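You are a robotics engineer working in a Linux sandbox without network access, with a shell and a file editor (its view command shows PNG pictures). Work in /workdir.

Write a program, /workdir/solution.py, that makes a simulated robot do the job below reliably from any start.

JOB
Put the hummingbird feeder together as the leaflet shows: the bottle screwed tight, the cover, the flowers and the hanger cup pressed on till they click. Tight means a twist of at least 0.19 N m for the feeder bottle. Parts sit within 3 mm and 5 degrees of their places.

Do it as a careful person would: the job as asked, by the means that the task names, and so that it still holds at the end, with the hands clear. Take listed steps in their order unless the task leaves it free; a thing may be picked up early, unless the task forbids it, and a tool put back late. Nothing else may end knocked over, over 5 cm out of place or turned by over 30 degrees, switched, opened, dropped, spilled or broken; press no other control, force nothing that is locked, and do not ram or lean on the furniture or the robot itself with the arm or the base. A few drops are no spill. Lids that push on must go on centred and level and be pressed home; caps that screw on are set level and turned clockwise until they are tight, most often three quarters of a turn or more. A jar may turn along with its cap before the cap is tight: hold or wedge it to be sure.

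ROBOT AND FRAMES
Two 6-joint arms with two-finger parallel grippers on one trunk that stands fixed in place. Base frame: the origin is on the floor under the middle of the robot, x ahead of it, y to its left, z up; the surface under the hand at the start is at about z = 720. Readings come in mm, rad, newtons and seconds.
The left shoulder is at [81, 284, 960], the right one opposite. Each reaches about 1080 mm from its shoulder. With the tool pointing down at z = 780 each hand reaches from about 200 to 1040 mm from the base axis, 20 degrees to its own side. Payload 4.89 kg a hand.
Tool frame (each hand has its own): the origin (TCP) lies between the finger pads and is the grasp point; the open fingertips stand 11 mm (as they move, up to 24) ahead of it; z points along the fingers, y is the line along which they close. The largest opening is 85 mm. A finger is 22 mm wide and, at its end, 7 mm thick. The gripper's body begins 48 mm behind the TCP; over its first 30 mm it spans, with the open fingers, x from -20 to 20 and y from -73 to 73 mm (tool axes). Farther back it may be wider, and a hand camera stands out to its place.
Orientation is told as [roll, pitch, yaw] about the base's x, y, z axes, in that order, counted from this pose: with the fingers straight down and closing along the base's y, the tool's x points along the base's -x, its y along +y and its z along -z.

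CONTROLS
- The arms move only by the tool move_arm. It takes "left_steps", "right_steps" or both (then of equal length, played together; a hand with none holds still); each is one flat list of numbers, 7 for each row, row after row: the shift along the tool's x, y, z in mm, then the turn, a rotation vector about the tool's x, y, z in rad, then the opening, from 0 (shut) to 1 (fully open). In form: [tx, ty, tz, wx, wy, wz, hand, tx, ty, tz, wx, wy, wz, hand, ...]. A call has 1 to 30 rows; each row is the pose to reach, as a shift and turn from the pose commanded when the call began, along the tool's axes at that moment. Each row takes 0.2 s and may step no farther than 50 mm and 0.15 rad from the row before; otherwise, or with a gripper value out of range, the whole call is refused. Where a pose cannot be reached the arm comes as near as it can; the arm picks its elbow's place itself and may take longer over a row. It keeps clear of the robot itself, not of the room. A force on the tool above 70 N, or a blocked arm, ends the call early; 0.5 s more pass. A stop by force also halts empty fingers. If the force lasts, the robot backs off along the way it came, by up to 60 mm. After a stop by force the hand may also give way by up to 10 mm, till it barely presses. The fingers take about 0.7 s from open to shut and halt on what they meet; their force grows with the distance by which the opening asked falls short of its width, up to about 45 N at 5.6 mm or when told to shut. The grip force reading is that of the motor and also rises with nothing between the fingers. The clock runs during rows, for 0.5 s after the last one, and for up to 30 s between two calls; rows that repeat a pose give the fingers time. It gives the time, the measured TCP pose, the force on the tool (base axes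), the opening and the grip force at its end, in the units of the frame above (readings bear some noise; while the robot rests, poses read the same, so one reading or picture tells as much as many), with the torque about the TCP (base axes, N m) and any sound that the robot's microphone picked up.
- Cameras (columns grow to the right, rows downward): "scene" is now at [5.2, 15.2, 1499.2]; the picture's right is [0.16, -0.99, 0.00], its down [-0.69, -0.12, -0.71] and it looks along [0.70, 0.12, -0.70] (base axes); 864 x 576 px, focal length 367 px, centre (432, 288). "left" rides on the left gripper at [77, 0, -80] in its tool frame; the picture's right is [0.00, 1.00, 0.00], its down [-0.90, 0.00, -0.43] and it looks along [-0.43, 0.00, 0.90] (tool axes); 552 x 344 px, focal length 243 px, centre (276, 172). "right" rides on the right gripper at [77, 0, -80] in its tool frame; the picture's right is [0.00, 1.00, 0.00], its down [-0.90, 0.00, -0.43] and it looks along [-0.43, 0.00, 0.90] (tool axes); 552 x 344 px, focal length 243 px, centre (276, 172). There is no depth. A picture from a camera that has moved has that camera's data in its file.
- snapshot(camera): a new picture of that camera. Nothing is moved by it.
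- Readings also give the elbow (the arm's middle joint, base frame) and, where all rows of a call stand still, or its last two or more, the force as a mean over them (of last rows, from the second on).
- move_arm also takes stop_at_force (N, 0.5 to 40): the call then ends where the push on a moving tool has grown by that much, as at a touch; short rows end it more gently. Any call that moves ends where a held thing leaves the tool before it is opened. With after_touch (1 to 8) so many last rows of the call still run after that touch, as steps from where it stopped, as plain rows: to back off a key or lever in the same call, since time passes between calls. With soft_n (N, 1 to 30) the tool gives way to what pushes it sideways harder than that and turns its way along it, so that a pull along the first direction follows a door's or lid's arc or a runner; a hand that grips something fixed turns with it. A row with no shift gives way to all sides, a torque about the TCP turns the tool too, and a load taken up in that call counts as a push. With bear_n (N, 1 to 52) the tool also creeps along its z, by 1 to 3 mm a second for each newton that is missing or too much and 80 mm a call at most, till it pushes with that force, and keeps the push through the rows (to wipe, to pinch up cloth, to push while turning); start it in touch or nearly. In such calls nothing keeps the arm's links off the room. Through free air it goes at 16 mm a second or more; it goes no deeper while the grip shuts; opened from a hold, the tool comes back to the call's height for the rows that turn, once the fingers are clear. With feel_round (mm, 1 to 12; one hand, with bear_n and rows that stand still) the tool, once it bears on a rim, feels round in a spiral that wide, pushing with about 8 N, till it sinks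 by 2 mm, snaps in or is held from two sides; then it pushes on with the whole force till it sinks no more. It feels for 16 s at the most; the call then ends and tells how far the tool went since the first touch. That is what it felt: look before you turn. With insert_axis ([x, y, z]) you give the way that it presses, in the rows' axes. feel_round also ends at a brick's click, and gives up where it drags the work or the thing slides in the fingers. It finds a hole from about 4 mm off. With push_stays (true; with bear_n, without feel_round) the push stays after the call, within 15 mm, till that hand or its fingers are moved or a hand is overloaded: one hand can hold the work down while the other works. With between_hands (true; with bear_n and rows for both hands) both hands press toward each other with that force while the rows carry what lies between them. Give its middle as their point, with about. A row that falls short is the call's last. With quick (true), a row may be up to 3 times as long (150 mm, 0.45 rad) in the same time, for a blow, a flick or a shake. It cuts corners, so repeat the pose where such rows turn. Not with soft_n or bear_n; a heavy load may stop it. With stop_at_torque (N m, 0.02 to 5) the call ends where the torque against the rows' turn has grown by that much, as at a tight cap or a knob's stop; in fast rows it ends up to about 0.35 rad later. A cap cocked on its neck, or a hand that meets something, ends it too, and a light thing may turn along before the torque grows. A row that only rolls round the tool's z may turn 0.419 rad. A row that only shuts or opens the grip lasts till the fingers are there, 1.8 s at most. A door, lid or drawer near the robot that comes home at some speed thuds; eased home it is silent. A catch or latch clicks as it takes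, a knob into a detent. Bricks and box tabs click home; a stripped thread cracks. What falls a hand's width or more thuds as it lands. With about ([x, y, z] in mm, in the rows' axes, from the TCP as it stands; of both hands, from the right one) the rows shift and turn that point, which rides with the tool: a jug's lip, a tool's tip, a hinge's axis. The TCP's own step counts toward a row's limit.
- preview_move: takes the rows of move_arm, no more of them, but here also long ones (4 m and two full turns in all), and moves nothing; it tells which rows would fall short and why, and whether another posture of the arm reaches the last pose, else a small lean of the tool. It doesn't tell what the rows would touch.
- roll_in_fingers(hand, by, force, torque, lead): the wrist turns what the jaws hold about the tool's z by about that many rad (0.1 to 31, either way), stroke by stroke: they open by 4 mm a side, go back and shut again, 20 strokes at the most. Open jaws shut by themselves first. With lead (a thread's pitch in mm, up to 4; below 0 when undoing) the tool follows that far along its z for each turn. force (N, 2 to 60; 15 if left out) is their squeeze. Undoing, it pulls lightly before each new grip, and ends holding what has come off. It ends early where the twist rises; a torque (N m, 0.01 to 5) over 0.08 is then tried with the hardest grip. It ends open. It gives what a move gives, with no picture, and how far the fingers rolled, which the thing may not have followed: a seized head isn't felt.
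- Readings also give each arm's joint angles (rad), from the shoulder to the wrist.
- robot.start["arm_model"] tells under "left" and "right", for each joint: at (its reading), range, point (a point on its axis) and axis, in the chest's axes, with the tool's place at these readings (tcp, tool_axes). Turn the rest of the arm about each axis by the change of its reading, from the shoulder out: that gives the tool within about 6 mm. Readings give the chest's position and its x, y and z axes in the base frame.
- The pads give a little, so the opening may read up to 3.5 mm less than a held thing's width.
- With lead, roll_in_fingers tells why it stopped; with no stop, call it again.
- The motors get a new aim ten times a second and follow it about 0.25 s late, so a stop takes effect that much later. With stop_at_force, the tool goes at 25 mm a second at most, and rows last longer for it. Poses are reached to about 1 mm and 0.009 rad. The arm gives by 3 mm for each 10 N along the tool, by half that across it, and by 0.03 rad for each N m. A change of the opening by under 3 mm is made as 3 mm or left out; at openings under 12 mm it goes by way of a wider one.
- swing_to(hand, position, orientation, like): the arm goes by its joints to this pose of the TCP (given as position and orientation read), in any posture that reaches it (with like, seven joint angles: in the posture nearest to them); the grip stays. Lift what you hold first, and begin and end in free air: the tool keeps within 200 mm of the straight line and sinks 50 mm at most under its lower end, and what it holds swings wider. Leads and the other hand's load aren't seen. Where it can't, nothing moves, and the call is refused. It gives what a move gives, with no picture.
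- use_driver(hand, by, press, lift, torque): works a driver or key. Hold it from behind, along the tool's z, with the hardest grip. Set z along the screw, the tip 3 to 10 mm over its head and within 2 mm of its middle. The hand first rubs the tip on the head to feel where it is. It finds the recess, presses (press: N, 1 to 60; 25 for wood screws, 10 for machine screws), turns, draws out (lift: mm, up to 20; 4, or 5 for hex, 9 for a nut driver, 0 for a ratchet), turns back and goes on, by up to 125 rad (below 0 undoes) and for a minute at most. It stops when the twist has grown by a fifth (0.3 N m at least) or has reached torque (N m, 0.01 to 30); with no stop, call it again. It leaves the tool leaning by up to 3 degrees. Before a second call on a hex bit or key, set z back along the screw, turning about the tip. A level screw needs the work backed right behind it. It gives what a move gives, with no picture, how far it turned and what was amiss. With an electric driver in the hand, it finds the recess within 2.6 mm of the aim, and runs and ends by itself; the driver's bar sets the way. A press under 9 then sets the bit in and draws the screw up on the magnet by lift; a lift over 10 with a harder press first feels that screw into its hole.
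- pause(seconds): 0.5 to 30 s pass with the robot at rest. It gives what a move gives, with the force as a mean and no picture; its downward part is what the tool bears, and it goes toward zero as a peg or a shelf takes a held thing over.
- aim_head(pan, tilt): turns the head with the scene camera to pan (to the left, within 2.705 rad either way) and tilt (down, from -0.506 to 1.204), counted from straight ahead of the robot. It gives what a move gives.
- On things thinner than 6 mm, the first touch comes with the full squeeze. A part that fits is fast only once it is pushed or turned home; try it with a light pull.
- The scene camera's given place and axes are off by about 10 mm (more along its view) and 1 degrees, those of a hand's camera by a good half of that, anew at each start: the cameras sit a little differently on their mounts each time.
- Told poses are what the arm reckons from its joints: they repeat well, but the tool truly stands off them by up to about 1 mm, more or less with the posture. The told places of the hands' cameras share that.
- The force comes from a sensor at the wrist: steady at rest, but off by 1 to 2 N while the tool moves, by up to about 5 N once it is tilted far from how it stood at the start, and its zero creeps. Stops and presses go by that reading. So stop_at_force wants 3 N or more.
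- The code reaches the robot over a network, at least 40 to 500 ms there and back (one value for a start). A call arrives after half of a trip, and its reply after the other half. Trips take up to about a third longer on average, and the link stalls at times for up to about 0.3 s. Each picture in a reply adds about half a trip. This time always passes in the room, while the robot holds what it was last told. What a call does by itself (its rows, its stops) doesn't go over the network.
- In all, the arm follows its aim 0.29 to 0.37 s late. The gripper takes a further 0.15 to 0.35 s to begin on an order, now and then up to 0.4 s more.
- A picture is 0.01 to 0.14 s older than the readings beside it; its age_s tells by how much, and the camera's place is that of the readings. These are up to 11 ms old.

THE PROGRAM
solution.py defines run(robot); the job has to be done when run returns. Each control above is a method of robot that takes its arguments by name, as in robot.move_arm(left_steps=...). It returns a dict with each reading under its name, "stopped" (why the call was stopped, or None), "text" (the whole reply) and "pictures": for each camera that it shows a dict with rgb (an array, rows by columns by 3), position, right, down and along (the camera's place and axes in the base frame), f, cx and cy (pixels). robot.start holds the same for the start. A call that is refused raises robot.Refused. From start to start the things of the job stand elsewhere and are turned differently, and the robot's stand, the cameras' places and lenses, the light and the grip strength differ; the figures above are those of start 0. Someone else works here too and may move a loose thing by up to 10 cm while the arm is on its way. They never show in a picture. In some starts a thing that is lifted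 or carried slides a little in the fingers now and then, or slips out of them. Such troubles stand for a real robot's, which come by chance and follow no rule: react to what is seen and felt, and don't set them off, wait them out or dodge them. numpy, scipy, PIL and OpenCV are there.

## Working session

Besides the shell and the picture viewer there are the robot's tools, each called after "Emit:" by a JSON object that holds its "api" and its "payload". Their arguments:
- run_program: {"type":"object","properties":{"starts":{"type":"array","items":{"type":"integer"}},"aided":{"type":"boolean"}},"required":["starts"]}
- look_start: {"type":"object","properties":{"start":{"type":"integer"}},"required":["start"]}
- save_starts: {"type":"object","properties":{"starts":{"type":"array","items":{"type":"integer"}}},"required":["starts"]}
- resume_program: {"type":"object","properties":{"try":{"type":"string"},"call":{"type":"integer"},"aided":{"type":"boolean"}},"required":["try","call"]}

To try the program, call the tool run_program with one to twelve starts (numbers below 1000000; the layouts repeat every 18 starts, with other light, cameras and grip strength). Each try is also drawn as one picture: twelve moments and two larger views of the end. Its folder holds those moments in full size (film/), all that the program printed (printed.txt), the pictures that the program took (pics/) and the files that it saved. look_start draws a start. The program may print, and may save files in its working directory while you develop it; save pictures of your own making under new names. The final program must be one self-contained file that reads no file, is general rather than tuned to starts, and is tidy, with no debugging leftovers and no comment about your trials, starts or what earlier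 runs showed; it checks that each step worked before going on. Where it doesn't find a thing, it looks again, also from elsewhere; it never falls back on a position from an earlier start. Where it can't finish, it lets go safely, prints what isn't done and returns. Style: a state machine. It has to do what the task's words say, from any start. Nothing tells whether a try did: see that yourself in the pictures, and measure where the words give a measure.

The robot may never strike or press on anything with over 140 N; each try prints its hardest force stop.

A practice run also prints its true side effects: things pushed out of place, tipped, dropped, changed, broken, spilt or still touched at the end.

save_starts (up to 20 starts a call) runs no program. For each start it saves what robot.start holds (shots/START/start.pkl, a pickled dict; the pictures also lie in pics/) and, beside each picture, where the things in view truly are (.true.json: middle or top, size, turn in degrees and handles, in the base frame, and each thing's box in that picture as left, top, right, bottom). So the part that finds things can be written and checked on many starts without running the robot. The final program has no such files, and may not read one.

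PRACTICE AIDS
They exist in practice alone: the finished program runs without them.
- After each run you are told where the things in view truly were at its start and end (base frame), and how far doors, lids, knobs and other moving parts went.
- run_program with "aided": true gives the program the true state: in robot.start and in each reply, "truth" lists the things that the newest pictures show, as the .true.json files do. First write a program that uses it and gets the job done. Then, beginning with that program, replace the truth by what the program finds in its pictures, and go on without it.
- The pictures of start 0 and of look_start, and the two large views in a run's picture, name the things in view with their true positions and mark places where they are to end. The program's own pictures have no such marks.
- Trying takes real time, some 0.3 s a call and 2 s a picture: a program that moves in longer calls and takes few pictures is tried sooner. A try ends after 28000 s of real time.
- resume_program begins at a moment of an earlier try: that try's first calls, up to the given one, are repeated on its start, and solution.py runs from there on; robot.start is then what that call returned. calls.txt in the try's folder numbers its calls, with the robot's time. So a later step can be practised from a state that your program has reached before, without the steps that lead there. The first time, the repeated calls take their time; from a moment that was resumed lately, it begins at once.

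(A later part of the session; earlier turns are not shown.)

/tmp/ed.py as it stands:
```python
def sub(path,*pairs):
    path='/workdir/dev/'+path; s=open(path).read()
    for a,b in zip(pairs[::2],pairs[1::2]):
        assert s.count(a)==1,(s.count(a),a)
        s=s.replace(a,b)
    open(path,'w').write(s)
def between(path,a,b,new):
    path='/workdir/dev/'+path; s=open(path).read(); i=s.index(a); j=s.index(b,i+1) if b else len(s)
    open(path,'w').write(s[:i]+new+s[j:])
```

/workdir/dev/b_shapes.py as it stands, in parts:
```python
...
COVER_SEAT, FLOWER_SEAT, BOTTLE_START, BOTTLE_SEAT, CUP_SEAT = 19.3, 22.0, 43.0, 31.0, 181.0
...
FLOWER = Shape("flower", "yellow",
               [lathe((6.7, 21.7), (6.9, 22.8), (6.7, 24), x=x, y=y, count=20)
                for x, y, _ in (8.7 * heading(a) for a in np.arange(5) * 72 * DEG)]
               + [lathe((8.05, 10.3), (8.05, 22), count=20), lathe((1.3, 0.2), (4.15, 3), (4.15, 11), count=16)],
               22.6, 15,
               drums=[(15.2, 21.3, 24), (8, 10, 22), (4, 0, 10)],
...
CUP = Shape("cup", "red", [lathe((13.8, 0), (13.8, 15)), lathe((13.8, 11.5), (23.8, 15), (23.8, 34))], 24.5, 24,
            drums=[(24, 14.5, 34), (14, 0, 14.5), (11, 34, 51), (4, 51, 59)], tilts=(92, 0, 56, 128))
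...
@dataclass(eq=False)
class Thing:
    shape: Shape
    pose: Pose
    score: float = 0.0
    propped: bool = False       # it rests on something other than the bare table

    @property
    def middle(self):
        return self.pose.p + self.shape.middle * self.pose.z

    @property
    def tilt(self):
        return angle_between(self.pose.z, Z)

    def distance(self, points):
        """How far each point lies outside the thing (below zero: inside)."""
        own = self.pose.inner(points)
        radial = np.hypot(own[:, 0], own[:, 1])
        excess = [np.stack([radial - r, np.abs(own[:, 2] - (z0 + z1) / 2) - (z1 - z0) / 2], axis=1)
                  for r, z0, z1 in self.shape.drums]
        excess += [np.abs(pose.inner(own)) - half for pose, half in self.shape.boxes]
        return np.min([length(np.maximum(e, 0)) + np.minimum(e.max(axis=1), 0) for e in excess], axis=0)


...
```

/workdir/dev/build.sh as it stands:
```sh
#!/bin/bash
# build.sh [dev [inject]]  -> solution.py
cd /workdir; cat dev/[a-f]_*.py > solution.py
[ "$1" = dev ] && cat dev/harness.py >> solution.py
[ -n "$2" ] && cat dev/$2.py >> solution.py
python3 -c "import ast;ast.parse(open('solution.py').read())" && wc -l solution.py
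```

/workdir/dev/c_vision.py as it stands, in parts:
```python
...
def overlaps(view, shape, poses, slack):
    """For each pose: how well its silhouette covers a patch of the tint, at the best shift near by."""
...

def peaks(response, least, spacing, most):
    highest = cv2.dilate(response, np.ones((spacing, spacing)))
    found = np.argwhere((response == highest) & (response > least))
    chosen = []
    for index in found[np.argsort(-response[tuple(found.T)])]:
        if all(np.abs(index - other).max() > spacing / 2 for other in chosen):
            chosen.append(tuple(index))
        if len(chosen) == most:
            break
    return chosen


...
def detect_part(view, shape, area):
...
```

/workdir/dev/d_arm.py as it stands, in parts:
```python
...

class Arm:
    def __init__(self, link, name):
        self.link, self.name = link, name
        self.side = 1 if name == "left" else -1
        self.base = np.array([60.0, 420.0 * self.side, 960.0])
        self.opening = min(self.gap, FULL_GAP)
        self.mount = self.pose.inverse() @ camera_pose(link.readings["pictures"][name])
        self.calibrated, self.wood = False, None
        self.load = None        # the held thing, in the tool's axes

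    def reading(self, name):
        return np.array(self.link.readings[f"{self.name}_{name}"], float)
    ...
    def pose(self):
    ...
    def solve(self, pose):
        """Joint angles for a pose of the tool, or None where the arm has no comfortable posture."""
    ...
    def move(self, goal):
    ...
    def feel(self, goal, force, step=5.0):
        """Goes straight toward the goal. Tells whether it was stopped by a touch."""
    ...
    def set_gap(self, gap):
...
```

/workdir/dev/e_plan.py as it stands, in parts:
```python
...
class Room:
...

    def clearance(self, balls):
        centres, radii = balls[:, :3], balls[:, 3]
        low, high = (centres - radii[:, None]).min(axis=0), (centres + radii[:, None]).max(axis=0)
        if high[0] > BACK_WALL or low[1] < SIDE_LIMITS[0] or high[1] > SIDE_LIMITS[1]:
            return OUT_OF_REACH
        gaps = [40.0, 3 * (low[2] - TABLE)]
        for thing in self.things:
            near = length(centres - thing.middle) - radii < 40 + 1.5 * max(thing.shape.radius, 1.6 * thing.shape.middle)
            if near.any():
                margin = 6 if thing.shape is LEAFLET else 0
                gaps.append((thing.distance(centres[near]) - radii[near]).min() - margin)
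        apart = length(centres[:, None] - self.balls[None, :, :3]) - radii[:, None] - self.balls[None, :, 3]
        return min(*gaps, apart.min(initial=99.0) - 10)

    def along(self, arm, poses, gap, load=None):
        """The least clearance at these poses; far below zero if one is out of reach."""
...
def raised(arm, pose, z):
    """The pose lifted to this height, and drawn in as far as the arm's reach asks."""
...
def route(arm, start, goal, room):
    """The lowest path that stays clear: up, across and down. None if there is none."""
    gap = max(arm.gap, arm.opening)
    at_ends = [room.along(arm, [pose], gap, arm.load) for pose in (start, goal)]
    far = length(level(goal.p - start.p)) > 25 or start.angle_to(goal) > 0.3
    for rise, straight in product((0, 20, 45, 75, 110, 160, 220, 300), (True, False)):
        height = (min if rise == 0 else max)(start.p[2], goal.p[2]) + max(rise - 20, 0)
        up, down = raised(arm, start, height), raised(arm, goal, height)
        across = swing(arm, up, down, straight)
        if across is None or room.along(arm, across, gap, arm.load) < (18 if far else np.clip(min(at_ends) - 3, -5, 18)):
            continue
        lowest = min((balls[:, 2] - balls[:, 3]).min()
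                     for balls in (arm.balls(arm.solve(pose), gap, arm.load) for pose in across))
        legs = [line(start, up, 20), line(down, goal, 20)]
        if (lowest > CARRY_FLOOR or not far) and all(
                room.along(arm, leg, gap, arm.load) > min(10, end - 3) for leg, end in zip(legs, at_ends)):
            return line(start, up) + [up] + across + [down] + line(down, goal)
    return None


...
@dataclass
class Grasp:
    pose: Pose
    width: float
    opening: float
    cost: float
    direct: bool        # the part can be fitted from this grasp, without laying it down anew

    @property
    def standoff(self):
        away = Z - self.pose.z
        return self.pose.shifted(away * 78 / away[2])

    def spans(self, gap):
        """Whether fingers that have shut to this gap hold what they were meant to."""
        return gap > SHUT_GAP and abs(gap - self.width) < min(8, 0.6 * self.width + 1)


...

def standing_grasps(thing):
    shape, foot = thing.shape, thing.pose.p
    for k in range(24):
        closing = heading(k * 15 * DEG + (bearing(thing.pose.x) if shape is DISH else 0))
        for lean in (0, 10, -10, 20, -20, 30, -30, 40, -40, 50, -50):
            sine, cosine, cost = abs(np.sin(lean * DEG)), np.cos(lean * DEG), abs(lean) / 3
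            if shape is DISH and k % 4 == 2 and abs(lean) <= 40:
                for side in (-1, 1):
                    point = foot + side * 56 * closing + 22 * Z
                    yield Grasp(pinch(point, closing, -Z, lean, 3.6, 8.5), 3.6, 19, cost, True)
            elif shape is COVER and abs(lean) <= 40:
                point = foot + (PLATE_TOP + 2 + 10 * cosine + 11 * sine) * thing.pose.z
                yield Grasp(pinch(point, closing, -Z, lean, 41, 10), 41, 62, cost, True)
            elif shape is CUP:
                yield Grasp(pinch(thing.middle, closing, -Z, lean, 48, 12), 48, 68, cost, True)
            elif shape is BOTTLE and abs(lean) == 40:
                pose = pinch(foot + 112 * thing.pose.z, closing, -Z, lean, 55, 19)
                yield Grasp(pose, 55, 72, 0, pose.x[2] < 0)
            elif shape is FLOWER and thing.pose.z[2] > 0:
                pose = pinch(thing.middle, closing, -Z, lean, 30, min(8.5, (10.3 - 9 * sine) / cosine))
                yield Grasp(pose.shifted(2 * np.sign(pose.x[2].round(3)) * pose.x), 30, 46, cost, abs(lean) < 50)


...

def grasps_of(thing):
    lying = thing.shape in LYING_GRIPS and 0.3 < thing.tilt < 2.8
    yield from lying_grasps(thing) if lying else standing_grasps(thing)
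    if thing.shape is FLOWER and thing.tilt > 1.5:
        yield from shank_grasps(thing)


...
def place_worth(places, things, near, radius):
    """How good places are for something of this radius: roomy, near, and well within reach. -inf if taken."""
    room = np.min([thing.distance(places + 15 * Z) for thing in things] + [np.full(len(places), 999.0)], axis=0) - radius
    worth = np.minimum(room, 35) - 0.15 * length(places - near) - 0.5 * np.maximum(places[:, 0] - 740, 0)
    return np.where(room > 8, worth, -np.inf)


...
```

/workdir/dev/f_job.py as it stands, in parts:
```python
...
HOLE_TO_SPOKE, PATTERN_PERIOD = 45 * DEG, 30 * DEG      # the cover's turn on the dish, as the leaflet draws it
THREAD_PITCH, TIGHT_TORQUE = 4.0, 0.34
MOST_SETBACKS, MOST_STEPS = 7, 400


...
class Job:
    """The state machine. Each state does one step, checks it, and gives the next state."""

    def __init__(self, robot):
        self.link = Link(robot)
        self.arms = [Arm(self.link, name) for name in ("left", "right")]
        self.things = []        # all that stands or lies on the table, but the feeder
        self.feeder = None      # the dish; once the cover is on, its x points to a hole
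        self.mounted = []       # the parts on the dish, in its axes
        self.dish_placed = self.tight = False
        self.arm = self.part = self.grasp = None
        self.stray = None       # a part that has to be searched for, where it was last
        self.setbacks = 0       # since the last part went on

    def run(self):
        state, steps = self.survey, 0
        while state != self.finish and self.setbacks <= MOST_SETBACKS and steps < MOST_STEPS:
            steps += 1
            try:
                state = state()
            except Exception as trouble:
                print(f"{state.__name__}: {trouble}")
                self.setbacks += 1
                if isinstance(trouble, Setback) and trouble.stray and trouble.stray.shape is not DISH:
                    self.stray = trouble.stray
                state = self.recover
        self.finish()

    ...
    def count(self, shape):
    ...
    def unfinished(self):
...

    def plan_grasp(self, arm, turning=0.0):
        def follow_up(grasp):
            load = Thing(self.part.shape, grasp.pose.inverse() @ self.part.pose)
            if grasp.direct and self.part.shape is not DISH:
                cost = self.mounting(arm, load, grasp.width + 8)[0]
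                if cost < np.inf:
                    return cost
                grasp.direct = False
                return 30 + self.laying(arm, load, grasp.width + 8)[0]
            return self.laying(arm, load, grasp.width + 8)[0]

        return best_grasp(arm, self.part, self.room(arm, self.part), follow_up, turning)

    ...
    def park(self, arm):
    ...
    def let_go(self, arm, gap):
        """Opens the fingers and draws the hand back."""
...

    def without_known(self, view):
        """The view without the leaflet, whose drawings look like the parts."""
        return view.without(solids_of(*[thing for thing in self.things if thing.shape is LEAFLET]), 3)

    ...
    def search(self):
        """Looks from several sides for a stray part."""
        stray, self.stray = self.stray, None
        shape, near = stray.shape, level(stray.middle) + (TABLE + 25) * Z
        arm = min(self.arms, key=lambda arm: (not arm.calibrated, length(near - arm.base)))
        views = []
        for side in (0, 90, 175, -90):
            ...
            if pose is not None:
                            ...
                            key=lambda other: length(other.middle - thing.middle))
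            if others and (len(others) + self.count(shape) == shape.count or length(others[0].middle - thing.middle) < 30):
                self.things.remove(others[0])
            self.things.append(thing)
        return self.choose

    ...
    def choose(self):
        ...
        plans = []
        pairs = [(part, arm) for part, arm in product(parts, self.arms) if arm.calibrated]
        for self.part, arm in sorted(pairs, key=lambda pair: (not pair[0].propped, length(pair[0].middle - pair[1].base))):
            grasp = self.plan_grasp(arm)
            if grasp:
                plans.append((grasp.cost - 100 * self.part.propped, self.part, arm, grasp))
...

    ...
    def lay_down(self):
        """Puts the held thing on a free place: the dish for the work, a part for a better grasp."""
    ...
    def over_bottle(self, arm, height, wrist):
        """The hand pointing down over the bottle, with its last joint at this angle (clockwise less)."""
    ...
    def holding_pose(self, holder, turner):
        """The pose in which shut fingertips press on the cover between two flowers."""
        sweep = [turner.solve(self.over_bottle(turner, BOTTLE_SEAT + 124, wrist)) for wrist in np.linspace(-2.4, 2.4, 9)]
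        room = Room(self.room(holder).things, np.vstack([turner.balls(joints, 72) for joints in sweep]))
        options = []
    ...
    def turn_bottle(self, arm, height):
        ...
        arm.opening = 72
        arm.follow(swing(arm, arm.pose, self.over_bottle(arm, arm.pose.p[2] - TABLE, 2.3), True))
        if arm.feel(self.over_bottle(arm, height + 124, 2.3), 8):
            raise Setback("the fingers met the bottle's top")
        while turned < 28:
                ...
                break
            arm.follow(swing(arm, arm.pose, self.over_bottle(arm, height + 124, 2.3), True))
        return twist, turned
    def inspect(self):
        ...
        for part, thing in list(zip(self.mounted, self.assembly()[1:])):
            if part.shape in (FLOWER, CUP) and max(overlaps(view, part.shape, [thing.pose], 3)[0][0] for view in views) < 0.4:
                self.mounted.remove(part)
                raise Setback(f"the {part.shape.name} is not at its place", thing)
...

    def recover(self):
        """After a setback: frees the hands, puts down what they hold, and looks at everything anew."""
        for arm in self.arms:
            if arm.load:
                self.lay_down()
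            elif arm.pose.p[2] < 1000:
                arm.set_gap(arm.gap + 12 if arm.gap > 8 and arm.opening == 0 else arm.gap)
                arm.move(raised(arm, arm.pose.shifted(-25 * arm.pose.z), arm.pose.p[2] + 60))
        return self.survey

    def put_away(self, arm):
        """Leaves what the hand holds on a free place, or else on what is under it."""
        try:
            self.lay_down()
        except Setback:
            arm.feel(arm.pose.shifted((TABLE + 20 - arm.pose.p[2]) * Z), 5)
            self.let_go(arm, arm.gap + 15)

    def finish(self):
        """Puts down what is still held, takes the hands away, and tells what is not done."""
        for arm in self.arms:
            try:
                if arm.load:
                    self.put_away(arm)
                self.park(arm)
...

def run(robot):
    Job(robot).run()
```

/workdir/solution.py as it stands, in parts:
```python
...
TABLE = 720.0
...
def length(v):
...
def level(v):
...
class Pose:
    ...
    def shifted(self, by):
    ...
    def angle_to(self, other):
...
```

View /tmp/o.png

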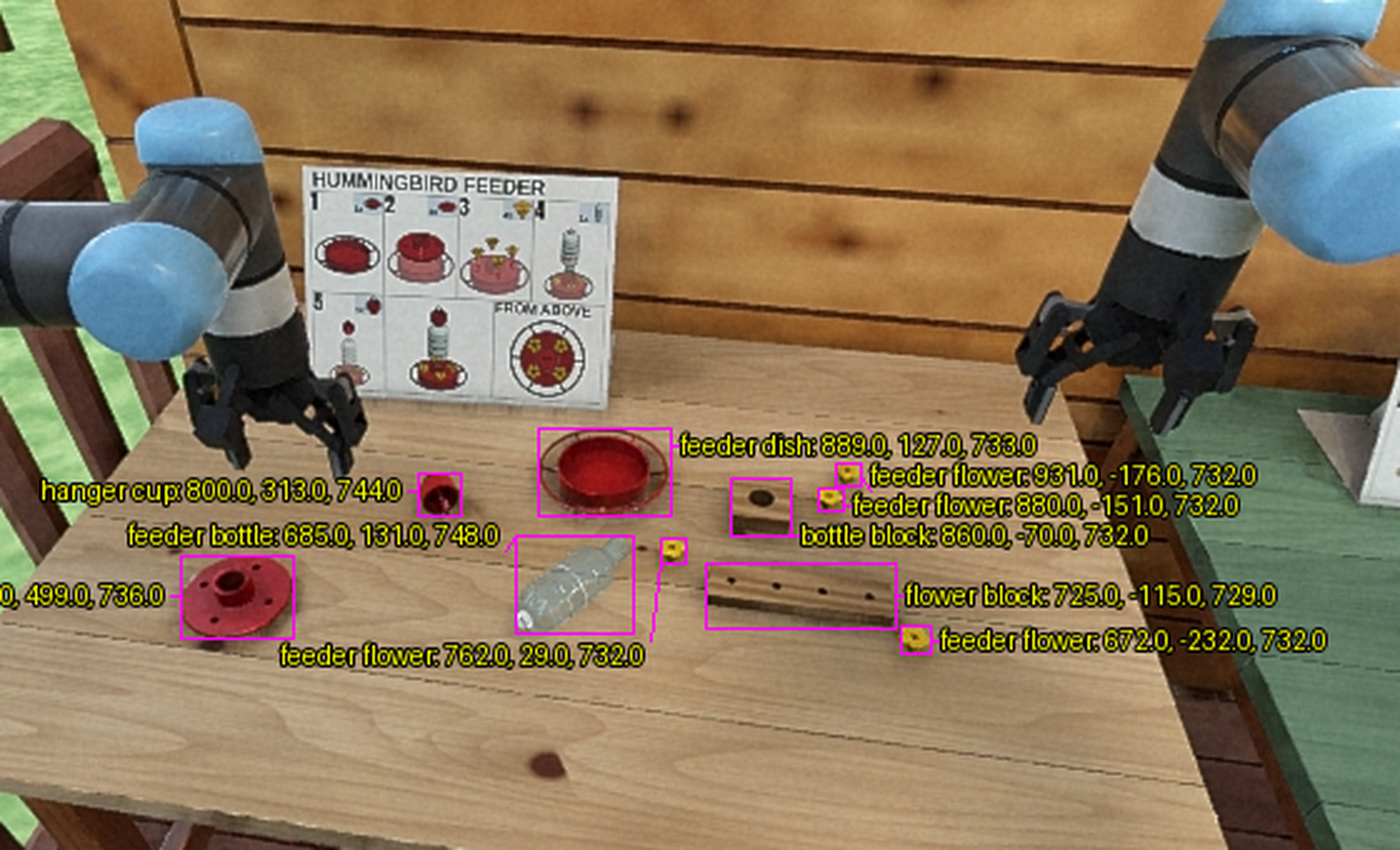

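```bash
cd /workdir && mkdir -p versions/v4 && cp dev/*.py versions/v4/; dev/build.sh; awk 'length>120 {print FILENAME": "FNR": "length}' dev/[a-f]_*.py; python3 - <<'E'
import ast,re,collections
src=open('/workdir/solution.py').read(); t=ast.parse(src)
words=collections.Counter(re.findall(r'\w+',src))
names=set()
for n in ast.walk(t):
    if isinstance(n,(ast.FunctionDef,ast.ClassDef)): names.add(n.name)
    if isinstance(n,ast.Name) and isinstance(n.ctx,ast.Store): names.add(n.id)
    if isinstance(n,ast.Attribute) and isinstance(n.ctx,ast.Store): names.add(n.attr)
    if isinstance(n,ast.alias): names.add(n.asname or n.name)
print('once',[n for n in names if words[n]<2])
for f in ast.walk(t):
    if isinstance(f,ast.FunctionDef):
        st={n.id for n in ast.walk(f) if isinstance(n,ast.Name) and isinstance(n.ctx,ast.Store)}|{a.arg for a in f.args.args}
        ld={n.id for n in ast.walk(f) if isinstance(n,ast.Name) and isinstance(n.ctx,ast.Load)}
        u=st-ld-{'_','self'}
        if u: print('unused in',f.name,u)
print('no doc:',[f.name for f in ast.walk(t) if isinstance(f,(ast.FunctionDef,ast.ClassDef)) and not ast.get_docstring(f) and f.end_lineno-f.lineno>5])
print([(f.name,f.end_lineno-f.lineno) for f in ast.walk(t) if isinstance(f,ast.FunctionDef) and f.end_lineno-f.lineno>28])
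E
grep -n "#" solution.py | grep -v "# ---" | cut -c1-150; sed -n 272,330p dev/c_vision.py
```

```text
1994 solution.py
dev/e_plan.py: 74: 121
dev/e_plan.py: 263: 121
dev/f_job.py: 345: 123
dev/f_job.py: 369: 123
dev/f_job.py: 578: 121
dev/f_job.py: 669: 126
once ['__matmul__']
no doc: ['Thing', 'peaks', 'detect_part', 'Arm', 'Grasp', 'standing_grasps', '__init__', '__init__', 'fitted', 'call', '__init__', 'clearance', '__init__', 'run', 'plan_grasp', 'follow_up', 'sighted', 'tool_at']
[('fit_mount', 33), ('fit_held', 31), ('survey', 34), ('screw', 32), ('turn_bottle', 31)]
127:    tint: str                                   # which colour map shows it
128:    solids: list                                # convex point sets that give its outline
129:    middle: float                               # z of the point that it is located by
130:    radius: float                               # half its width
131:    drums: list = field(default_factory=list)   # (radius, z0, z1): the room it takes
132:    boxes: list = field(default_factory=list)   # (pose, half sizes): the room it takes
133:    tilts: tuple = (0,)                         # degrees: the tilts at which it rests on the table,
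134:    yaws: tuple = tuple(range(0, 360, 15))      # where its axis may point when it lies,
135:    spins: tuple = (0,)                         # and the turns about its axis that look different
136:    holes: list = field(default_factory=list)   # rims of dark holes
137:    rings: list = field(default_factory=list)   # thin parts whose outer edge shows from near by
138:    flowers: list = field(default_factory=list)     # poses of flowers that sit on it
190:    propped: bool = False       # it rests on something other than the bare table
389:    support: float      # share of the visible outline that lies on an edge
390:    seen: float         # share of the outline that is visible
391:    surprise: float     # how far the pose moved, in likely errors
879:        self.load = None        # the held thing, in the tool's axes
1013:CARRY_FLOOR = TABLE + 64        # nothing that lies on the table stands this high
1017:# For lying parts: the slant between tool and axis in degrees, and grips as (z on the axis, width, bites).
1128:    direct: bool        # the part can be fitted from this grasp, without laying it down anew
1295:    missed: float       # where it is stopped if it is not over its opening
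1296:    entered: float      # where it is stopped inside its opening
1297:    seated: float       # where it ends
1298:    play: float         # how far off it may be
1299:    forces: tuple       # pushes to try till it clicks
1308:HOLE_TO_SPOKE, PATTERN_PERIOD = 45 * DEG, 30 * DEG      # the cover's turn on the dish, as the leaflet draws it
1323:        self.things = []        # all that stands or lies on the table, but the feeder
1324:        self.feeder = None      # the dish; once the cover is on, its x points to a hole
1325:        self.mounted = []       # the parts on the dish, in its axes
1328:        self.stray = None       # a part that has to be searched for, where it was last
1329:        self.setbacks = 0       # since the last part went on


def with_spoke_yaw(view, pose):
    """The dish's pose turned so that a spoke lies along its x."""
    yaws = np.arange(-30, 30) * DEG
    points = np.array([[r * heading(yaw + k * 60 * DEG) + RING_Z * Z for k in range(6) for r in (65, 69, 73)]
                       for yaw in yaws])
    pixels = view.project(pose.outer(points))
    red = sample(view.maps["red"], pixels) * view.shows(pixels)
    profile = np.convolve(np.tile(red.sum(axis=1), 3), np.hanning(9), "same")[len(yaws):2 * len(yaws)]
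    return Pose(pose.p, pose.R @ turn(yaws[np.argmax(profile)] * Z))


def with_details(view, shape, pose, slack=20.0):
    """The dish or the cover fitted closely, with its turn from the spokes or holes."""
    pose = with_spoke_yaw(view, pose) if shape is DISH else with_hole_yaw(view, shape, pose)
    return fit_outline(view, shape, pose, table_freedom(shape, pose, slack), (2, 2), True)


def detect_feeder(view, shape, area):
    """The dish, whatever sits on it, is found by its perch ring: a thin red line."""
    step = 2.5
    top, shown, places = top_view(view, view.maps["red"], TABLE + RING_Z, step,
                                  [(low - 90, high + 90) for low, high in area])
    lines = np.clip((top - cv2.GaussianBlur(top, (0, 0), 3)) / 0.12, 0, 1) * shown
    radii = step * np.hypot(*np.mgrid[-36:37, -36:37])
    ring = (np.abs(radii - RING_RADIUS) < 2.2).astype(np.float32)
    response = cv2.filter2D(lines.astype(np.float32), -1, ring / ring.sum(), borderType=cv2.BORDER_CONSTANT)
    things = []
    for index in peaks(response, 0.25, 15, 3):
        pose = resting(shape, places[index])
        fit = fit_outline(view, shape, pose, table_freedom(DISH, pose), (4, 2, 2))
        if fit.seen > 0.3 and fit.support > 0.35:
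            score = 0.3 + (min(response[index], 0.7) + fit.support) / 2.5
            things.append(Thing(shape, with_details(view, shape, fit.pose).pose, score))
    return things


def detect_part(view, shape, area):
    step = shape.radius / 4
    mask = cv2.GaussianBlur(view.mask(shape.tint), (0, 0), 1.0)
    top, shown, places = top_view(view, mask, TABLE + min(shape.middle, shape.radius), step, area)
    top *= shown
    response = cv2.GaussianBlur(top, (0, 0), 2.5) - 0.8 * cv2.GaussianBlur(top, (0, 0), 7)
    things = []
    for index in peaks(response, 0.15, 7, shape.count + 4):
        poses = [resting(shape, places[index], tilt, yaw, spin) for tilt in shape.tilts
                 for yaw, spin in (product(shape.yaws, shape.spins[::2]) if tilt % 180 else product([0], shape.spins))]
        matches = sorted(overlaps(view, shape, poses, 1.5 * shape.radius), key=lambda match: -match[0])
        if matches[0][0] < 0.45:
            continue
        tried, rivals = [], []
        for share, pose in matches:
            if share > matches[0][0] - 0.2 and len(tried) < 7 and all(pose.z @ z < 0.9 for z in tried):
                tried.append(pose.z)
                rivals.append(settle(view, shape, pose))
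        things.append(max(rivals, key=lambda thing: thing.score))
    return [thing for thing in things if thing.score > (0.5 if shape is LEAFLET else 0.6)]
```

```bash
cd /workdir && python3 - <<'E'
exec(open('/tmp/ed.py').read())
sub('e_plan.py',
'''    far = length(level(goal.p - start.p)) > 25 or start.angle_to(goal) > 0.3
''','''    far = length(level(goal.p - start.p)) > 25 or start.angle_to(goal) > 0.3
    least = 18 if far else np.clip(min(at_ends) - 3, -5, 18)
''',
'''        if across is None or room.along(arm, across, gap, arm.load) < (18 if far else np.clip(min(at_ends) - 3, -5, 18)):
''','''        if across is None or room.along(arm, across, gap, arm.load) < least:
''',
'''    room = np.min([thing.distance(places + 15 * Z) for thing in things] + [np.full(len(places), 999.0)], axis=0) - radius
''','''    distances = [thing.distance(places + 15 * Z) for thing in things] + [np.full(len(places), 999.0)]
    room = np.min(distances, axis=0) - radius
''',
'''    def clearance(self, balls):
''','''    def clearance(self, balls):
        """How far these balls keep from the table, the things and the other arm."""
''',
'''class Grasp:
''','''class Grasp:
    """The tool's pose on a part, with the finger gaps on it and on the way to it."""
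''',
'''def standing_grasps(thing):
''','''def standing_grasps(thing):
    """Grasps from above, all round the thing and at several leans."""
''',
'''def grasps_of(thing):
''','''def grasps_of(thing):
''')
sub('b_shapes.py','''class Thing:
''','''class Thing:
    """A shape at a pose."""
''')
sub('c_vision.py','''def peaks(response, least, spacing, most):
''','''def peaks(response, least, spacing, most):
    """Indices of the highest local maxima."""
''','''def detect_part(view, shape, area):
''','''def detect_part(view, shape, area):
    """A part is found as a patch of its tint, on which each way of lying is then tried."""
''')
sub('d_arm.py','''class Arm:
''','''class Arm:
    """One arm: its readings, its kinematics, its moves and its camera."""

''')
sub('f_job.py',
'''            if others and (len(others) + self.count(shape) == shape.count or length(others[0].middle - thing.middle) < 30):
''','''            none_missing = len(others) + self.count(shape) == shape.count
            if others and (none_missing or length(others[0].middle - thing.middle) < 30):
''',
'''        pairs = [(part, arm) for part, arm in product(parts, self.arms) if arm.calibrated]
        for self.part, arm in sorted(pairs, key=lambda pair: (not pair[0].propped, length(pair[0].middle - pair[1].base))):
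''','''        pairs = [(part, arm) for part, arm in product(parts, self.arms) if arm.calibrated]
        pairs.sort(key=lambda pair: (not pair[0].propped, length(pair[0].middle - pair[1].base)))
        for self.part, arm in pairs:
''',
'''        sweep = [turner.solve(self.over_bottle(turner, BOTTLE_SEAT + 124, wrist)) for wrist in np.linspace(-2.4, 2.4, 9)]
''','''        sweep = [turner.solve(self.over_bottle(turner, BOTTLE_SEAT + TURNING_GRIP, wrist))
                 for wrist in np.linspace(-2.4, 2.4, 9)]
''',
'''        if arm.feel(self.over_bottle(arm, height + 124, 2.3), 8):
''','''        if arm.feel(self.over_bottle(arm, height + TURNING_GRIP, WRIST_WOUND), 8):
''',
'''self.over_bottle(arm, arm.pose.p[2] - TABLE, 2.3), True))''','''self.over_bottle(arm, arm.pose.p[2] - TABLE, WRIST_WOUND), True))''',
'''self.over_bottle(arm, height + 124, 2.3), True))''','''self.over_bottle(arm, height + TURNING_GRIP, WRIST_WOUND), True))''',
'''THREAD_PITCH, TIGHT_TORQUE = 4.0, 0.34
''','''THREAD_PITCH, TIGHT_TORQUE = 4.0, 0.34
TURNING_GRIP, WRIST_WOUND = 124.0, 2.3      # the TCP's height on the bottle, and the wrist's angle before a stroke
''',
'''            if part.shape in (FLOWER, CUP) and max(overlaps(view, part.shape, [thing.pose], 3)[0][0] for view in views) < 0.4:
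''','''            if part.shape in (FLOWER, CUP) and all(overlaps(view, part.shape, [thing.pose], 3)[0][0] < 0.4
                                                   for view in views):
''',
'''    def plan_grasp(self, arm, turning=0.0):
''','''    def plan_grasp(self, arm, turning=0.0):
        """This arm's best grasp of the part, counting what it then has to do with it."""
''',
'''    def run(self):
''','''    def run(self):
        """Goes from state to state. Whatever goes wrong in one leads to recover."""
''')
between('f_job.py','    def recover(self):','def run(robot)','''    def recover(self):
        """After a setback: frees the hands, and looks at everything anew."""
        for arm in self.arms:
            if arm.load:
                self.lay_down()
            else:
                self.draw_back(arm)
        return self.survey

    def finish(self):
        """Puts down what is still held, takes the hands away, and tells what is not done."""
        for arm in self.arms:
            try:
                if arm.load:
                    self.put_away(arm)
                elif self.unfinished():
                    self.draw_back(arm)
                self.park(arm)
            except Exception as trouble:
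                print(f"finish: {trouble}")
        print("not done: " + "; ".join(self.unfinished()) if self.unfinished() else "the feeder is put together")


''')
sub('f_job.py','''    def without_known(self, view):
''','''    def draw_back(self, arm):
        """Takes a hand without a load up from the work, and out of whatever it has shut on."""
        if arm.pose.p[2] < TABLE + 280:
            arm.set_gap(arm.gap + 12 if arm.gap > 8 and arm.opening == 0 else arm.gap)
            arm.move(raised(arm, arm.pose.shifted(-25 * arm.pose.z), arm.pose.p[2] + 60))

    def put_away(self, arm):
        """Leaves what the hand holds on a free place, or else on what is under it."""
        try:
            self.lay_down()
        except Setback:
            if arm.load:
                arm.feel(arm.pose.shifted((TABLE + 20 - arm.pose.p[2]) * Z), 5)
                self.let_go(arm, arm.gap + 15)

    def without_known(self, view):
''')
E
dev/build.sh; awk 'length>120 {print FILENAME": "FNR": "length}' solution.py; sed -n 1,15p solution.py; tail -12 solution.py; grep -n "rows=10\|def press" solution.py
```

```text
2019 solution.py
"""Puts the hummingbird feeder together: cover, four flowers, bottle, hanger cup.

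The program is a state machine (class Job). Parts are found by fitting their outlines to the
pictures of the hand cameras, whose mounts are calibrated at the start. Every grasp and every
move is chosen among candidates that the arm reaches with room to spare. Units: mm, rad, N.
"""
from dataclasses import dataclass, field, replace
from functools import lru_cache, reduce
from itertools import combinations, product

import cv2
import numpy as np
from scipy.optimize import least_squares
from scipy.spatial.transform import Rotation

                if arm.load:
                    self.put_away(arm)
                elif self.unfinished():
                    self.draw_back(arm)
                self.park(arm)
            except Exception as trouble:
                print(f"finish: {trouble}")
        print("not done: " + "; ".join(self.unfinished()) if self.unfinished() else "the feeder is put together")


def run(robot):
    Job(robot).run()
989:    def press(self, force, rows=10, **options):
1843:    def press_home(self):
```

```bash
cd /workdir && python3 - <<'E'
exec(open('/tmp/ed.py').read())
sub('f_job.py','''    """The state machine. Each state does one step, checks it, and gives the next state."""
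''','''    """The state machine. Each state does one step, checks it, and gives the next state.

    survey   -> choose, by way of search if a part has gone astray
    choose   -> approach | screw | inspect
    approach -> pick -> lift -> mount -> release -> choose
    lift     -> lay_down -> choose          to move the dish, or to take a part anew
    pick     -> press_home -> release       for a part that is in its opening already
    screw    -> choose
    inspect  -> finish
    any      -> recover -> survey           on a setback
    """
''')
E
dev/build.sh; timeout 550 python3 dev/sim.py "[0,4,7,10,13]" | tail -12; dev/build.sh; grep -c harness solution.py; python3 -c "import solution; print('ok')"; rm -rf __pycache__
```

```text
2029 solution.py
0 ok  cpu11 rows881 at[580  20] lays:di low:[] 
4 ok  cpu11 rows941 at[660  60] lays:di,bo low:[] 
7 ok  cpu8 rows804 at[715 197] lays:fl low:[] 
10 ok  cpu11 rows793 at[680 120] lays:di low:[] 
13 ok  cpu11 rows1026 at[600 120] lays:di,fl,cu low:[] 
2029 solution.py
0
ok
```

Emit:
{"api": "run_program", "payload": {"starts": [1001,1002,1003,1004,1005,1006,1007,1008,1009,1010,1011,1012]}}

```text
start 1001: the program ran to its end; ended at 632 s after 282 calls; force stops 0; side effects: none; picture: runs/028_start1001/film.png
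truly, at the start (base frame, mm): feeder dish middle [911.0, 177.0, 733.0], turned -174.0 degrees; feeder cover middle [890.0, 401.0, 736.0], turned 111.0 degrees; feeder flower middle [852.0, -263.0, 732.0], turned -176.0 degrees; feeder flower middle [725.0, 142.0, 732.0], turned -166.0 degrees; feeder flower middle [962.0, 13.0, 732.0], turned 45.0 degrees; feeder flower middle [699.0, -116.0, 732.0], turned 107.0 degrees; feeder bottle middle [693.0, 19.0, 748.0], turned -100.0 degrees; hanger cup middle [759.0, 265.0, 744.0], turned -177.0 degrees; flower block middle [825.0, -115.0, 729.0], turned -90.0 degrees
truly, at the end (base frame, mm): feeder dish middle [581.0, 178.0, 733.0], turned 178.0 degrees; feeder cover middle [581.0, 178.0, 756.0], turned 118.0 degrees; feeder flower middle [593.0, 218.0, 754.0], turned -125.0 degrees; feeder flower middle [620.0, 166.0, 754.0], turned -169.0 degrees; feeder flower middle [569.0, 139.0, 754.0], turned 76.0 degrees; feeder flower middle [542.0, 191.0, 754.0], turned 104.0 degrees; feeder bottle middle [581.0, 178.0, 831.0], turned -141.0 degrees; hanger cup middle [581.0, 178.0, 931.0], turned -165.0 degrees
the cover is pressed home
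the flower is pressed home
the flower is pressed home
the flower is pressed home
the flower is pressed home
the bottle is in the collar
the bottle took 3.0 turns and 0.35 N m; it stands -1.2 mm off its seat
the cup is pressed home
the feeder is put together

start 1002: the program ran to its end; ended at 760 s after 347 calls; force stops 0; side effects: none; picture: runs/028_start1002/film.png
truly, at the start (base frame, mm): feeder dish middle [877.0, 156.0, 733.0], turned 88.0 degrees; feeder cover middle [937.0, 390.0, 736.0], turned -160.0 degrees; feeder flower middle [697.0, -173.0, 732.0], turned -27.0 degrees; feeder flower middle [672.0, -66.0, 732.0], turned -105.0 degrees; feeder flower middle [884.0, -206.0, 732.0], turned 124.0 degrees; feeder flower middle [855.0, -97.0, 732.0], turned -151.0 degrees; feeder bottle middle [1054.0, -129.0, 748.0], turned 5.0 degrees; hanger cup middle [840.0, 550.0, 744.0], turned -150.0 degrees; flower block middle [775.0, -65.0, 729.0], turned -90.0 degrees
truly, at the end (base frame, mm): feeder dish middle [622.0, 77.0, 733.0], turned 100.0 degrees; feeder cover middle [622.0, 77.0, 756.0], turned -170.0 degrees; feeder flower middle [588.0, 101.0, 754.0], turned -27.0 degrees; feeder flower middle [656.0, 54.0, 754.0], turned -112.0 degrees; feeder flower middle [645.0, 111.0, 754.0], turned -154.0 degrees; feeder flower middle [598.0, 43.0, 754.0], turned 174.0 degrees; feeder bottle middle [622.0, 77.0, 831.0], turned 160.0 degrees; hanger cup middle [622.0, 77.0, 931.0], turned 149.0 degrees
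the cover is pressed home
the flower is pressed home
the flower is pressed home
the flower is pressed home
mount: the flower could not be lined up
the flower is pressed home
the bottle is in the collar
the bottle took 3.0 turns and 0.35 N m; it stands +1.0 mm off its seat
the cup is pressed home
the feeder is put together

start 1003: the program ran to its end; ended at 644 s after 289 calls; force stops 0; side effects: none; picture: runs/028_start1003/film.png
truly, at the start (base frame, mm): feeder dish middle [927.0, 114.0, 733.0], turned -169.0 degrees; feeder cover middle [713.0, 323.0, 736.0], turned 102.0 degrees; feeder flower middle [743.0, 76.0, 732.0], turned 13.0 degrees; feeder flower middle [968.0, -197.0, 732.0], turned 59.0 degrees; feeder flower middle [742.0, -117.0, 732.0], turned 74.0 degrees; feeder flower middle [789.0, -12.0, 732.0], turned 94.0 degrees; feeder bottle middle [731.0, -310.0, 748.0], turned -78.0 degrees; hanger cup middle [908.0, 309.0, 744.0], turned 32.0 degrees; flower block middle [665.0, -100.0, 729.0], turned -106.0 degrees
truly, at the end (base frame, mm): feeder dish middle [600.0, 118.0, 733.0], turned 159.0 degrees; feeder cover middle [600.0, 118.0, 756.0], turned 99.0 degrees; feeder flower middle [567.0, 142.0, 754.0], turned 17.0 degrees; feeder flower middle [575.0, 85.0, 754.0], turned 93.0 degrees; feeder flower middle [624.0, 151.0, 754.0], turned -40.0 degrees; feeder flower middle [633.0, 93.0, 754.0], turned 88.0 degrees; feeder bottle middle [600.0, 118.0, 831.0], turned -141.0 degrees; hanger cup middle [600.0, 118.0, 931.0], turned 165.0 degrees
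the cover is pressed home
the flower is pressed home
the flower is pressed home
the flower is pressed home
the flower is pressed home
the bottle is in the collar
the bottle took 3.0 turns and 0.35 N m; it stands +0.2 mm off its seat
the cup is pressed home
the feeder is put together

start 1004: the program ran to its end; ended at 622 s after 292 calls; force stops 0; side effects: none; picture: runs/028_start1004/film.png
truly, at the start (base frame, mm): feeder dish middle [783.0, 223.0, 733.0], turned 72.0 degrees; feeder cover middle [771.0, 580.0, 736.0], turned -19.0 degrees; feeder flower middle [727.0, 402.0, 732.0], turned -167.0 degrees; feeder flower middle [981.0, 43.0, 732.0], turned 61.0 degrees; feeder flower middle [818.0, -210.0, 732.0], turned 127.0 degrees; feeder flower middle [690.0, 29.0, 732.0], turned 78.0 degrees; feeder bottle middle [969.0, 400.0, 748.0], turned 18.0 degrees; hanger cup middle [863.0, 457.0, 744.0], turned 85.0 degrees; flower block middle [775.0, -15.0, 729.0], turned -90.0 degrees
truly, at the end (base frame, mm): feeder dish middle [579.0, 120.0, 733.0], turned 39.0 degrees; feeder cover middle [579.0, 120.0, 756.0], turned -21.0 degrees; feeder flower middle [616.0, 137.0, 754.0], turned -169.0 degrees; feeder flower middle [562.0, 158.0, 754.0], turned -127.0 degrees; feeder flower middle [596.0, 83.0, 754.0], turned 119.0 degrees; feeder flower middle [542.0, 104.0, 754.0], turned 91.0 degrees; feeder bottle middle [579.0, 120.0, 831.0], turned 179.0 degrees; hanger cup middle [579.0, 120.0, 931.0], turned -179.0 degrees
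the cover is pressed home
the flower is pressed home
the flower is pressed home
the flower is pressed home
the flower is pressed home
the bottle is in the collar
the bottle took 3.0 turns and 0.35 N m; it stands -0.7 mm off its seat
the cup is pressed home
the feeder is put together

start 1005: the program ran to its end; ended at 601 s after 266 calls; force stops 0; side effects: none; picture: runs/028_start1005/film.png
truly, at the start (base frame, mm): feeder dish middle [881.0, 47.0, 733.0], turned 101.0 degrees; feeder cover middle [889.0, 296.0, 736.0], turned 143.0 degrees; feeder flower middle [876.0, -302.0, 732.0], turned -132.0 degrees; feeder flower middle [560.0, -274.0, 732.0], turned -75.0 degrees; feeder flower middle [667.0, 0.0, 732.0], turned 170.0 degrees; feeder flower middle [760.0, -262.0, 732.0], turned -90.0 degrees; feeder bottle middle [871.0, -188.0, 748.0], turned 101.0 degrees; hanger cup middle [541.0, 284.0, 744.0], turned 95.0 degrees; flower block middle [725.0, -165.0, 729.0], turned -90.0 degrees
truly, at the end (base frame, mm): feeder dish middle [642.0, 138.0, 733.0], turned 101.0 degrees; feeder cover middle [642.0, 138.0, 756.0], turned 128.0 degrees; feeder flower middle [647.0, 179.0, 754.0], turned -66.0 degrees; feeder flower middle [602.0, 143.0, 754.0], turned -50.0 degrees; feeder flower middle [683.0, 133.0, 754.0], turned 177.0 degrees; feeder flower middle [638.0, 97.0, 754.0], turned 8.0 degrees; feeder bottle middle [642.0, 138.0, 831.0], turned -151.0 degrees; hanger cup middle [642.0, 138.0, 931.0], turned 165.0 degrees
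the cover is pressed home
the flower is pressed home
the flower is pressed home
the flower is pressed home
the flower is pressed home
the bottle is in the collar
the bottle took 3.0 turns and 0.35 N m; it stands +0.6 mm off its seat
the cup is pressed home
the feeder is put together

start 1006: the program ran to its end; ended at 701 s after 299 calls; force stops 0; side effects: none; picture: runs/028_start1006/film.png
truly, at the start (base frame, mm): feeder dish middle [704.0, 251.0, 733.0], turned 96.0 degrees; feeder cover middle [747.0, 497.0, 736.0], turned -91.0 degrees; feeder flower middle [802.0, 126.0, 732.0], turned -92.0 degrees; feeder flower middle [888.0, 182.0, 732.0], turned -15.0 degrees; feeder flower middle [660.0, -60.0, 732.0], turned 146.0 degrees; feeder flower middle [525.0, 154.0, 732.0], turned -144.0 degrees; feeder bottle middle [1017.0, 65.0, 748.0], turned 9.0 degrees; hanger cup middle [814.0, 612.0, 744.0], turned -13.0 degrees; flower block middle [725.0, -15.0, 729.0], turned -90.0 degrees; bottle block middle [860.0, 30.0, 732.0], turned -90.0 degrees
truly, at the end (base frame, mm): feeder dish middle [703.0, 248.0, 733.0], turned 94.0 degrees; feeder cover middle [703.0, 248.0, 756.0], turned -87.0 degrees; feeder flower middle [673.0, 275.0, 754.0], turned -97.0 degrees; feeder flower middle [730.0, 279.0, 754.0], turned 20.0 degrees; feeder flower middle [676.0, 217.0, 754.0], turned 63.0 degrees; feeder flower middle [734.0, 221.0, 754.0], turned -155.0 degrees; feeder bottle middle [703.0, 248.0, 831.0], turned 158.0 degrees; hanger cup middle [703.0, 248.0, 931.0], turned 180.0 degrees
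the cover is pressed home
the flower is pressed home
the flower is pressed home
the flower is pressed home
the flower is pressed home
the bottle is in the collar
the bottle took 3.0 turns and 0.35 N m; it stands -0.3 mm off its seat
the cup is pressed home
the feeder is put together

start 1007: the program ran to its end; ended at 720 s after 275 calls; force stops 0; side effects: none; picture: runs/028_start1007/film.png
truly, at the start (base frame, mm): feeder dish middle [880.0, 195.0, 733.0], turned 92.0 degrees; feeder cover middle [751.0, 414.0, 736.0], turned -47.0 degrees; feeder flower middle [582.0, 51.0, 732.0], turned -157.0 degrees; feeder flower middle [730.0, 158.0, 732.0], turned 157.0 degrees; feeder flower middle [724.0, 30.0, 732.0], turned 168.0 degrees; feeder flower middle [815.0, 71.0, 732.0], turned -27.0 degrees; feeder bottle middle [991.0, 15.0, 748.0], turned 5.0 degrees; flower block middle [775.0, -65.0, 729.0], turned -90.0 degrees
truly, at the end (base frame, mm): feeder dish middle [583.0, 195.0, 733.0], turned 96.0 degrees; feeder cover middle [583.0, 195.0, 756.0], turned -53.0 degrees; feeder flower middle [623.0, 189.0, 754.0], turned -157.0 degrees; feeder flower middle [542.0, 201.0, 754.0], turned 159.0 degrees; feeder flower middle [577.0, 154.0, 754.0], turned -142.0 degrees; feeder flower middle [589.0, 236.0, 754.0], turned -87.0 degrees; feeder bottle middle [583.0, 195.0, 831.0], turned 166.0 degrees; hanger cup middle [583.0, 195.0, 931.0], turned -180.0 degrees
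the cover is pressed home
the flower is pressed home
the flower is pressed home
the flower is pressed home
the flower is pressed home
the bottle is in the collar
the bottle took 3.0 turns and 0.43 N m; it stands -0.0 mm off its seat
the cup is pressed home
the feeder is put together

start 1008: the program ran to its end; ended at 841 s after 352 calls; force stops 0; side effects: none; picture: runs/028_start1008/film.png
truly, at the start (base frame, mm): feeder dish middle [889.0, 127.0, 733.0], turned -84.0 degrees; feeder cover middle [624.0, 499.0, 736.0], turned 126.0 degrees; feeder flower middle [762.0, 29.0, 732.0], turned 82.0 degrees; feeder flower middle [931.0, -176.0, 732.0], turned 179.0 degrees; feeder flower middle [880.0, -151.0, 732.0], turned -11.0 degrees; feeder flower middle [672.0, -232.0, 732.0], turned 130.0 degrees; feeder bottle middle [685.0, 131.0, 748.0], turned -125.0 degrees; hanger cup middle [800.0, 313.0, 744.0], turned -146.0 degrees; flower block middle [725.0, -115.0, 729.0], turned -90.0 degrees; bottle block middle [860.0, -70.0, 732.0], turned -90.0 degrees
truly, at the end (base frame, mm): feeder dish middle [582.0, 18.0, 733.0], turned -100.0 degrees; feeder cover middle [582.0, 18.0, 756.0], turned 109.0 degrees; feeder flower middle [619.0, 0.0, 754.0], turned 95.0 degrees; feeder flower middle [600.0, 55.0, 754.0], turned 115.0 degrees; feeder flower middle [564.0, -19.0, 754.0], turned -70.0 degrees; feeder flower middle [546.0, 36.0, 754.0], turned 117.0 degrees; feeder bottle middle [582.0, 18.0, 831.0], turned 160.0 degrees; hanger cup middle [582.0, 18.0, 931.0], turned -144.0 degrees
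the cover is pressed home
the flower is pressed home
the flower is pressed home
the flower is pressed home
the flower is pressed home
the bottle is in the collar
the bottle took 3.0 turns and 0.34 N m; it stands -0.3 mm off its seat
lift: the cup has slipped out of the fingers
the cup is pressed home
the feeder is put together

start 1009: the program ran to its end; ended at 616 s after 257 calls; force stops 0; side effects: none; picture: runs/028_start1009/film.png
truly, at the start (base frame, mm): feeder dish middle [723.0, 312.0, 733.0], turned -47.0 degrees; feeder cover middle [956.0, 282.0, 736.0], turned 78.0 degrees; feeder flower middle [657.0, 18.0, 732.0], turned 119.0 degrees; feeder flower middle [852.0, -332.0, 732.0], turned 161.0 degrees; feeder flower middle [703.0, -181.0, 732.0], turned 139.0 degrees; feeder flower middle [926.0, -310.0, 732.0], turned -144.0 degrees; feeder bottle middle [957.0, 37.0, 748.0], turned -23.0 degrees; hanger cup middle [891.0, 513.0, 744.0], turned 153.0 degrees; flower block middle [825.0, -165.0, 729.0], turned -90.0 degrees; bottle block middle [960.0, -120.0, 732.0], turned -90.0 degrees
truly, at the end (base frame, mm): feeder dish middle [660.0, 157.0, 733.0], turned -63.0 degrees; feeder cover middle [660.0, 157.0, 756.0], turned 57.0 degrees; feeder flower middle [620.0, 149.0, 754.0], turned 132.0 degrees; feeder flower middle [669.0, 117.0, 754.0], turned -155.0 degrees; feeder flower middle [700.0, 166.0, 754.0], turned 163.0 degrees; feeder flower middle [652.0, 197.0, 754.0], turned -66.0 degrees; feeder bottle middle [660.0, 157.0, 831.0], turned -155.0 degrees; hanger cup middle [660.0, 157.0, 931.0], turned 175.0 degrees
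the cover is pressed home
the flower is pressed home
the flower is pressed home
the flower is pressed home
the flower is pressed home
the bottle is in the collar
the bottle took 3.0 turns and 0.34 N m; it stands -0.1 mm off its seat
the cup is pressed home
the feeder is put together

start 1010: the program ran to its end; ended at 600 s after 274 calls; force stops 0; side effects: none; picture: runs/028_start1010/film.png
truly, at the start (base frame, mm): feeder dish middle [791.0, 122.0, 733.0], turned -118.0 degrees; feeder cover middle [582.0, 233.0, 736.0], turned 150.0 degrees; feeder flower middle [627.0, 13.0, 732.0], turned -56.0 degrees; feeder flower middle [912.0, -231.0, 732.0], turned -18.0 degrees; feeder flower middle [763.0, -251.0, 732.0], turned -86.0 degrees; feeder flower middle [613.0, -239.0, 732.0], turned -41.0 degrees; feeder bottle middle [833.0, -338.0, 748.0], turned 65.0 degrees; hanger cup middle [796.0, 435.0, 744.0], turned -42.0 degrees; flower block middle [675.0, -165.0, 729.0], turned -90.0 degrees; bottle block middle [810.0, -120.0, 732.0], turned -90.0 degrees
truly, at the end (base frame, mm): feeder dish middle [738.0, 99.0, 733.0], turned -142.0 degrees; feeder cover middle [738.0, 99.0, 756.0], turned 159.0 degrees; feeder flower middle [754.0, 61.0, 754.0], turned -72.0 degrees; feeder flower middle [700.0, 82.0, 754.0], turned 0.0 degrees; feeder flower middle [721.0, 136.0, 754.0], turned -83.0 degrees; feeder flower middle [775.0, 115.0, 754.0], turned -26.0 degrees; feeder bottle middle [738.0, 99.0, 831.0], turned -167.0 degrees; hanger cup middle [738.0, 99.0, 931.0], turned 171.0 degrees
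the cover is pressed home
the flower is pressed home
the flower is pressed home
the flower is pressed home
the flower is pressed home
the bottle is in the collar
the bottle took 3.0 turns and 0.35 N m; it stands +0.6 mm off its seat
the cup is pressed home
the feeder is put together

start 1011: the program ran to its end; ended at 680 s after 290 calls; force stops 0; side effects: none; picture: runs/028_start1011/film.png
truly, at the start (base frame, mm): feeder dish middle [822.0, 170.0, 733.0], turned 30.0 degrees; feeder cover middle [627.0, 278.0, 736.0], turned 4.0 degrees; feeder flower middle [905.0, -144.0, 732.0], turned 136.0 degrees; feeder flower middle [896.0, -1.0, 732.0], turned -67.0 degrees; feeder flower middle [677.0, 16.0, 732.0], turned 159.0 degrees; feeder flower middle [841.0, -229.0, 732.0], turned 47.0 degrees; feeder bottle middle [744.0, -81.0, 748.0], turned 1.0 degrees; hanger cup middle [647.0, 158.0, 744.0], turned 165.0 degrees; flower block middle [675.0, -115.0, 729.0], turned -90.0 degrees; bottle block middle [810.0, -70.0, 732.0], turned -90.0 degrees
truly, at the end (base frame, mm): feeder dish middle [539.0, 37.0, 733.0], turned 17.0 degrees; feeder cover middle [539.0, 37.0, 756.0], turned -13.0 degrees; feeder flower middle [517.0, 72.0, 754.0], turned 74.0 degrees; feeder flower middle [574.0, 58.0, 754.0], turned -68.0 degrees; feeder flower middle [561.0, 2.0, 754.0], turned 174.0 degrees; feeder flower middle [504.0, 15.0, 754.0], turned 61.0 degrees; feeder bottle middle [539.0, 37.0, 831.0], turned 157.0 degrees; hanger cup middle [539.0, 37.0, 931.0], turned 165.0 degrees
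the cover is pressed home
the flower is pressed home
the flower is pressed home
the flower is pressed home
the flower is pressed home
the bottle is in the collar
the bottle took 3.0 turns and 0.35 N m; it stands +0.3 mm off its seat
the cup is pressed home
the feeder is put together

start 1012: the program ran to its end; ended at 727 s after 317 calls; force stops 0; side effects: none; picture: runs/028_start1012/film.png
truly, at the start (base frame, mm): feeder dish middle [775.0, 20.0, 733.0], turned -109.0 degrees; feeder cover middle [911.0, 243.0, 736.0], turned 166.0 degrees; feeder flower middle [1030.0, -131.0, 732.0], turned -121.0 degrees; feeder flower middle [650.0, -157.0, 732.0], turned -179.0 degrees; feeder flower middle [934.0, -173.0, 732.0], turned -112.0 degrees; feeder flower middle [665.0, -294.0, 732.0], turned 77.0 degrees; feeder bottle middle [918.0, -307.0, 748.0], turned 142.0 degrees; hanger cup middle [678.0, 334.0, 744.0], turned -18.0 degrees; flower block middle [725.0, -215.0, 729.0], turned -90.0 degrees; bottle block middle [860.0, -170.0, 732.0], turned -90.0 degrees
truly, at the end (base frame, mm): feeder dish middle [660.0, 57.0, 733.0], turned -81.0 degrees; feeder cover middle [660.0, 57.0, 756.0], turned 159.0 degrees; feeder flower middle [677.0, 19.0, 754.0], turned 171.0 degrees; feeder flower middle [643.0, 94.0, 754.0], turned 178.0 degrees; feeder flower middle [622.0, 40.0, 754.0], turned -97.0 degrees; feeder flower middle [697.0, 73.0, 754.0], turned 80.0 degrees; feeder bottle middle [660.0, 57.0, 831.0], turned -154.0 degrees; hanger cup middle [660.0, 57.0, 931.0], turned 165.0 degrees
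the cover is pressed home
the flower is pressed home
mount: the flower has slipped out of the fingers
the flower is pressed home
the flower is pressed home
the flower is pressed home
the bottle is in the collar
the bottle took 3.0 turns and 0.35 N m; it stands +1.6 mm off its seat
the cup is pressed home
the feeder is put together
```

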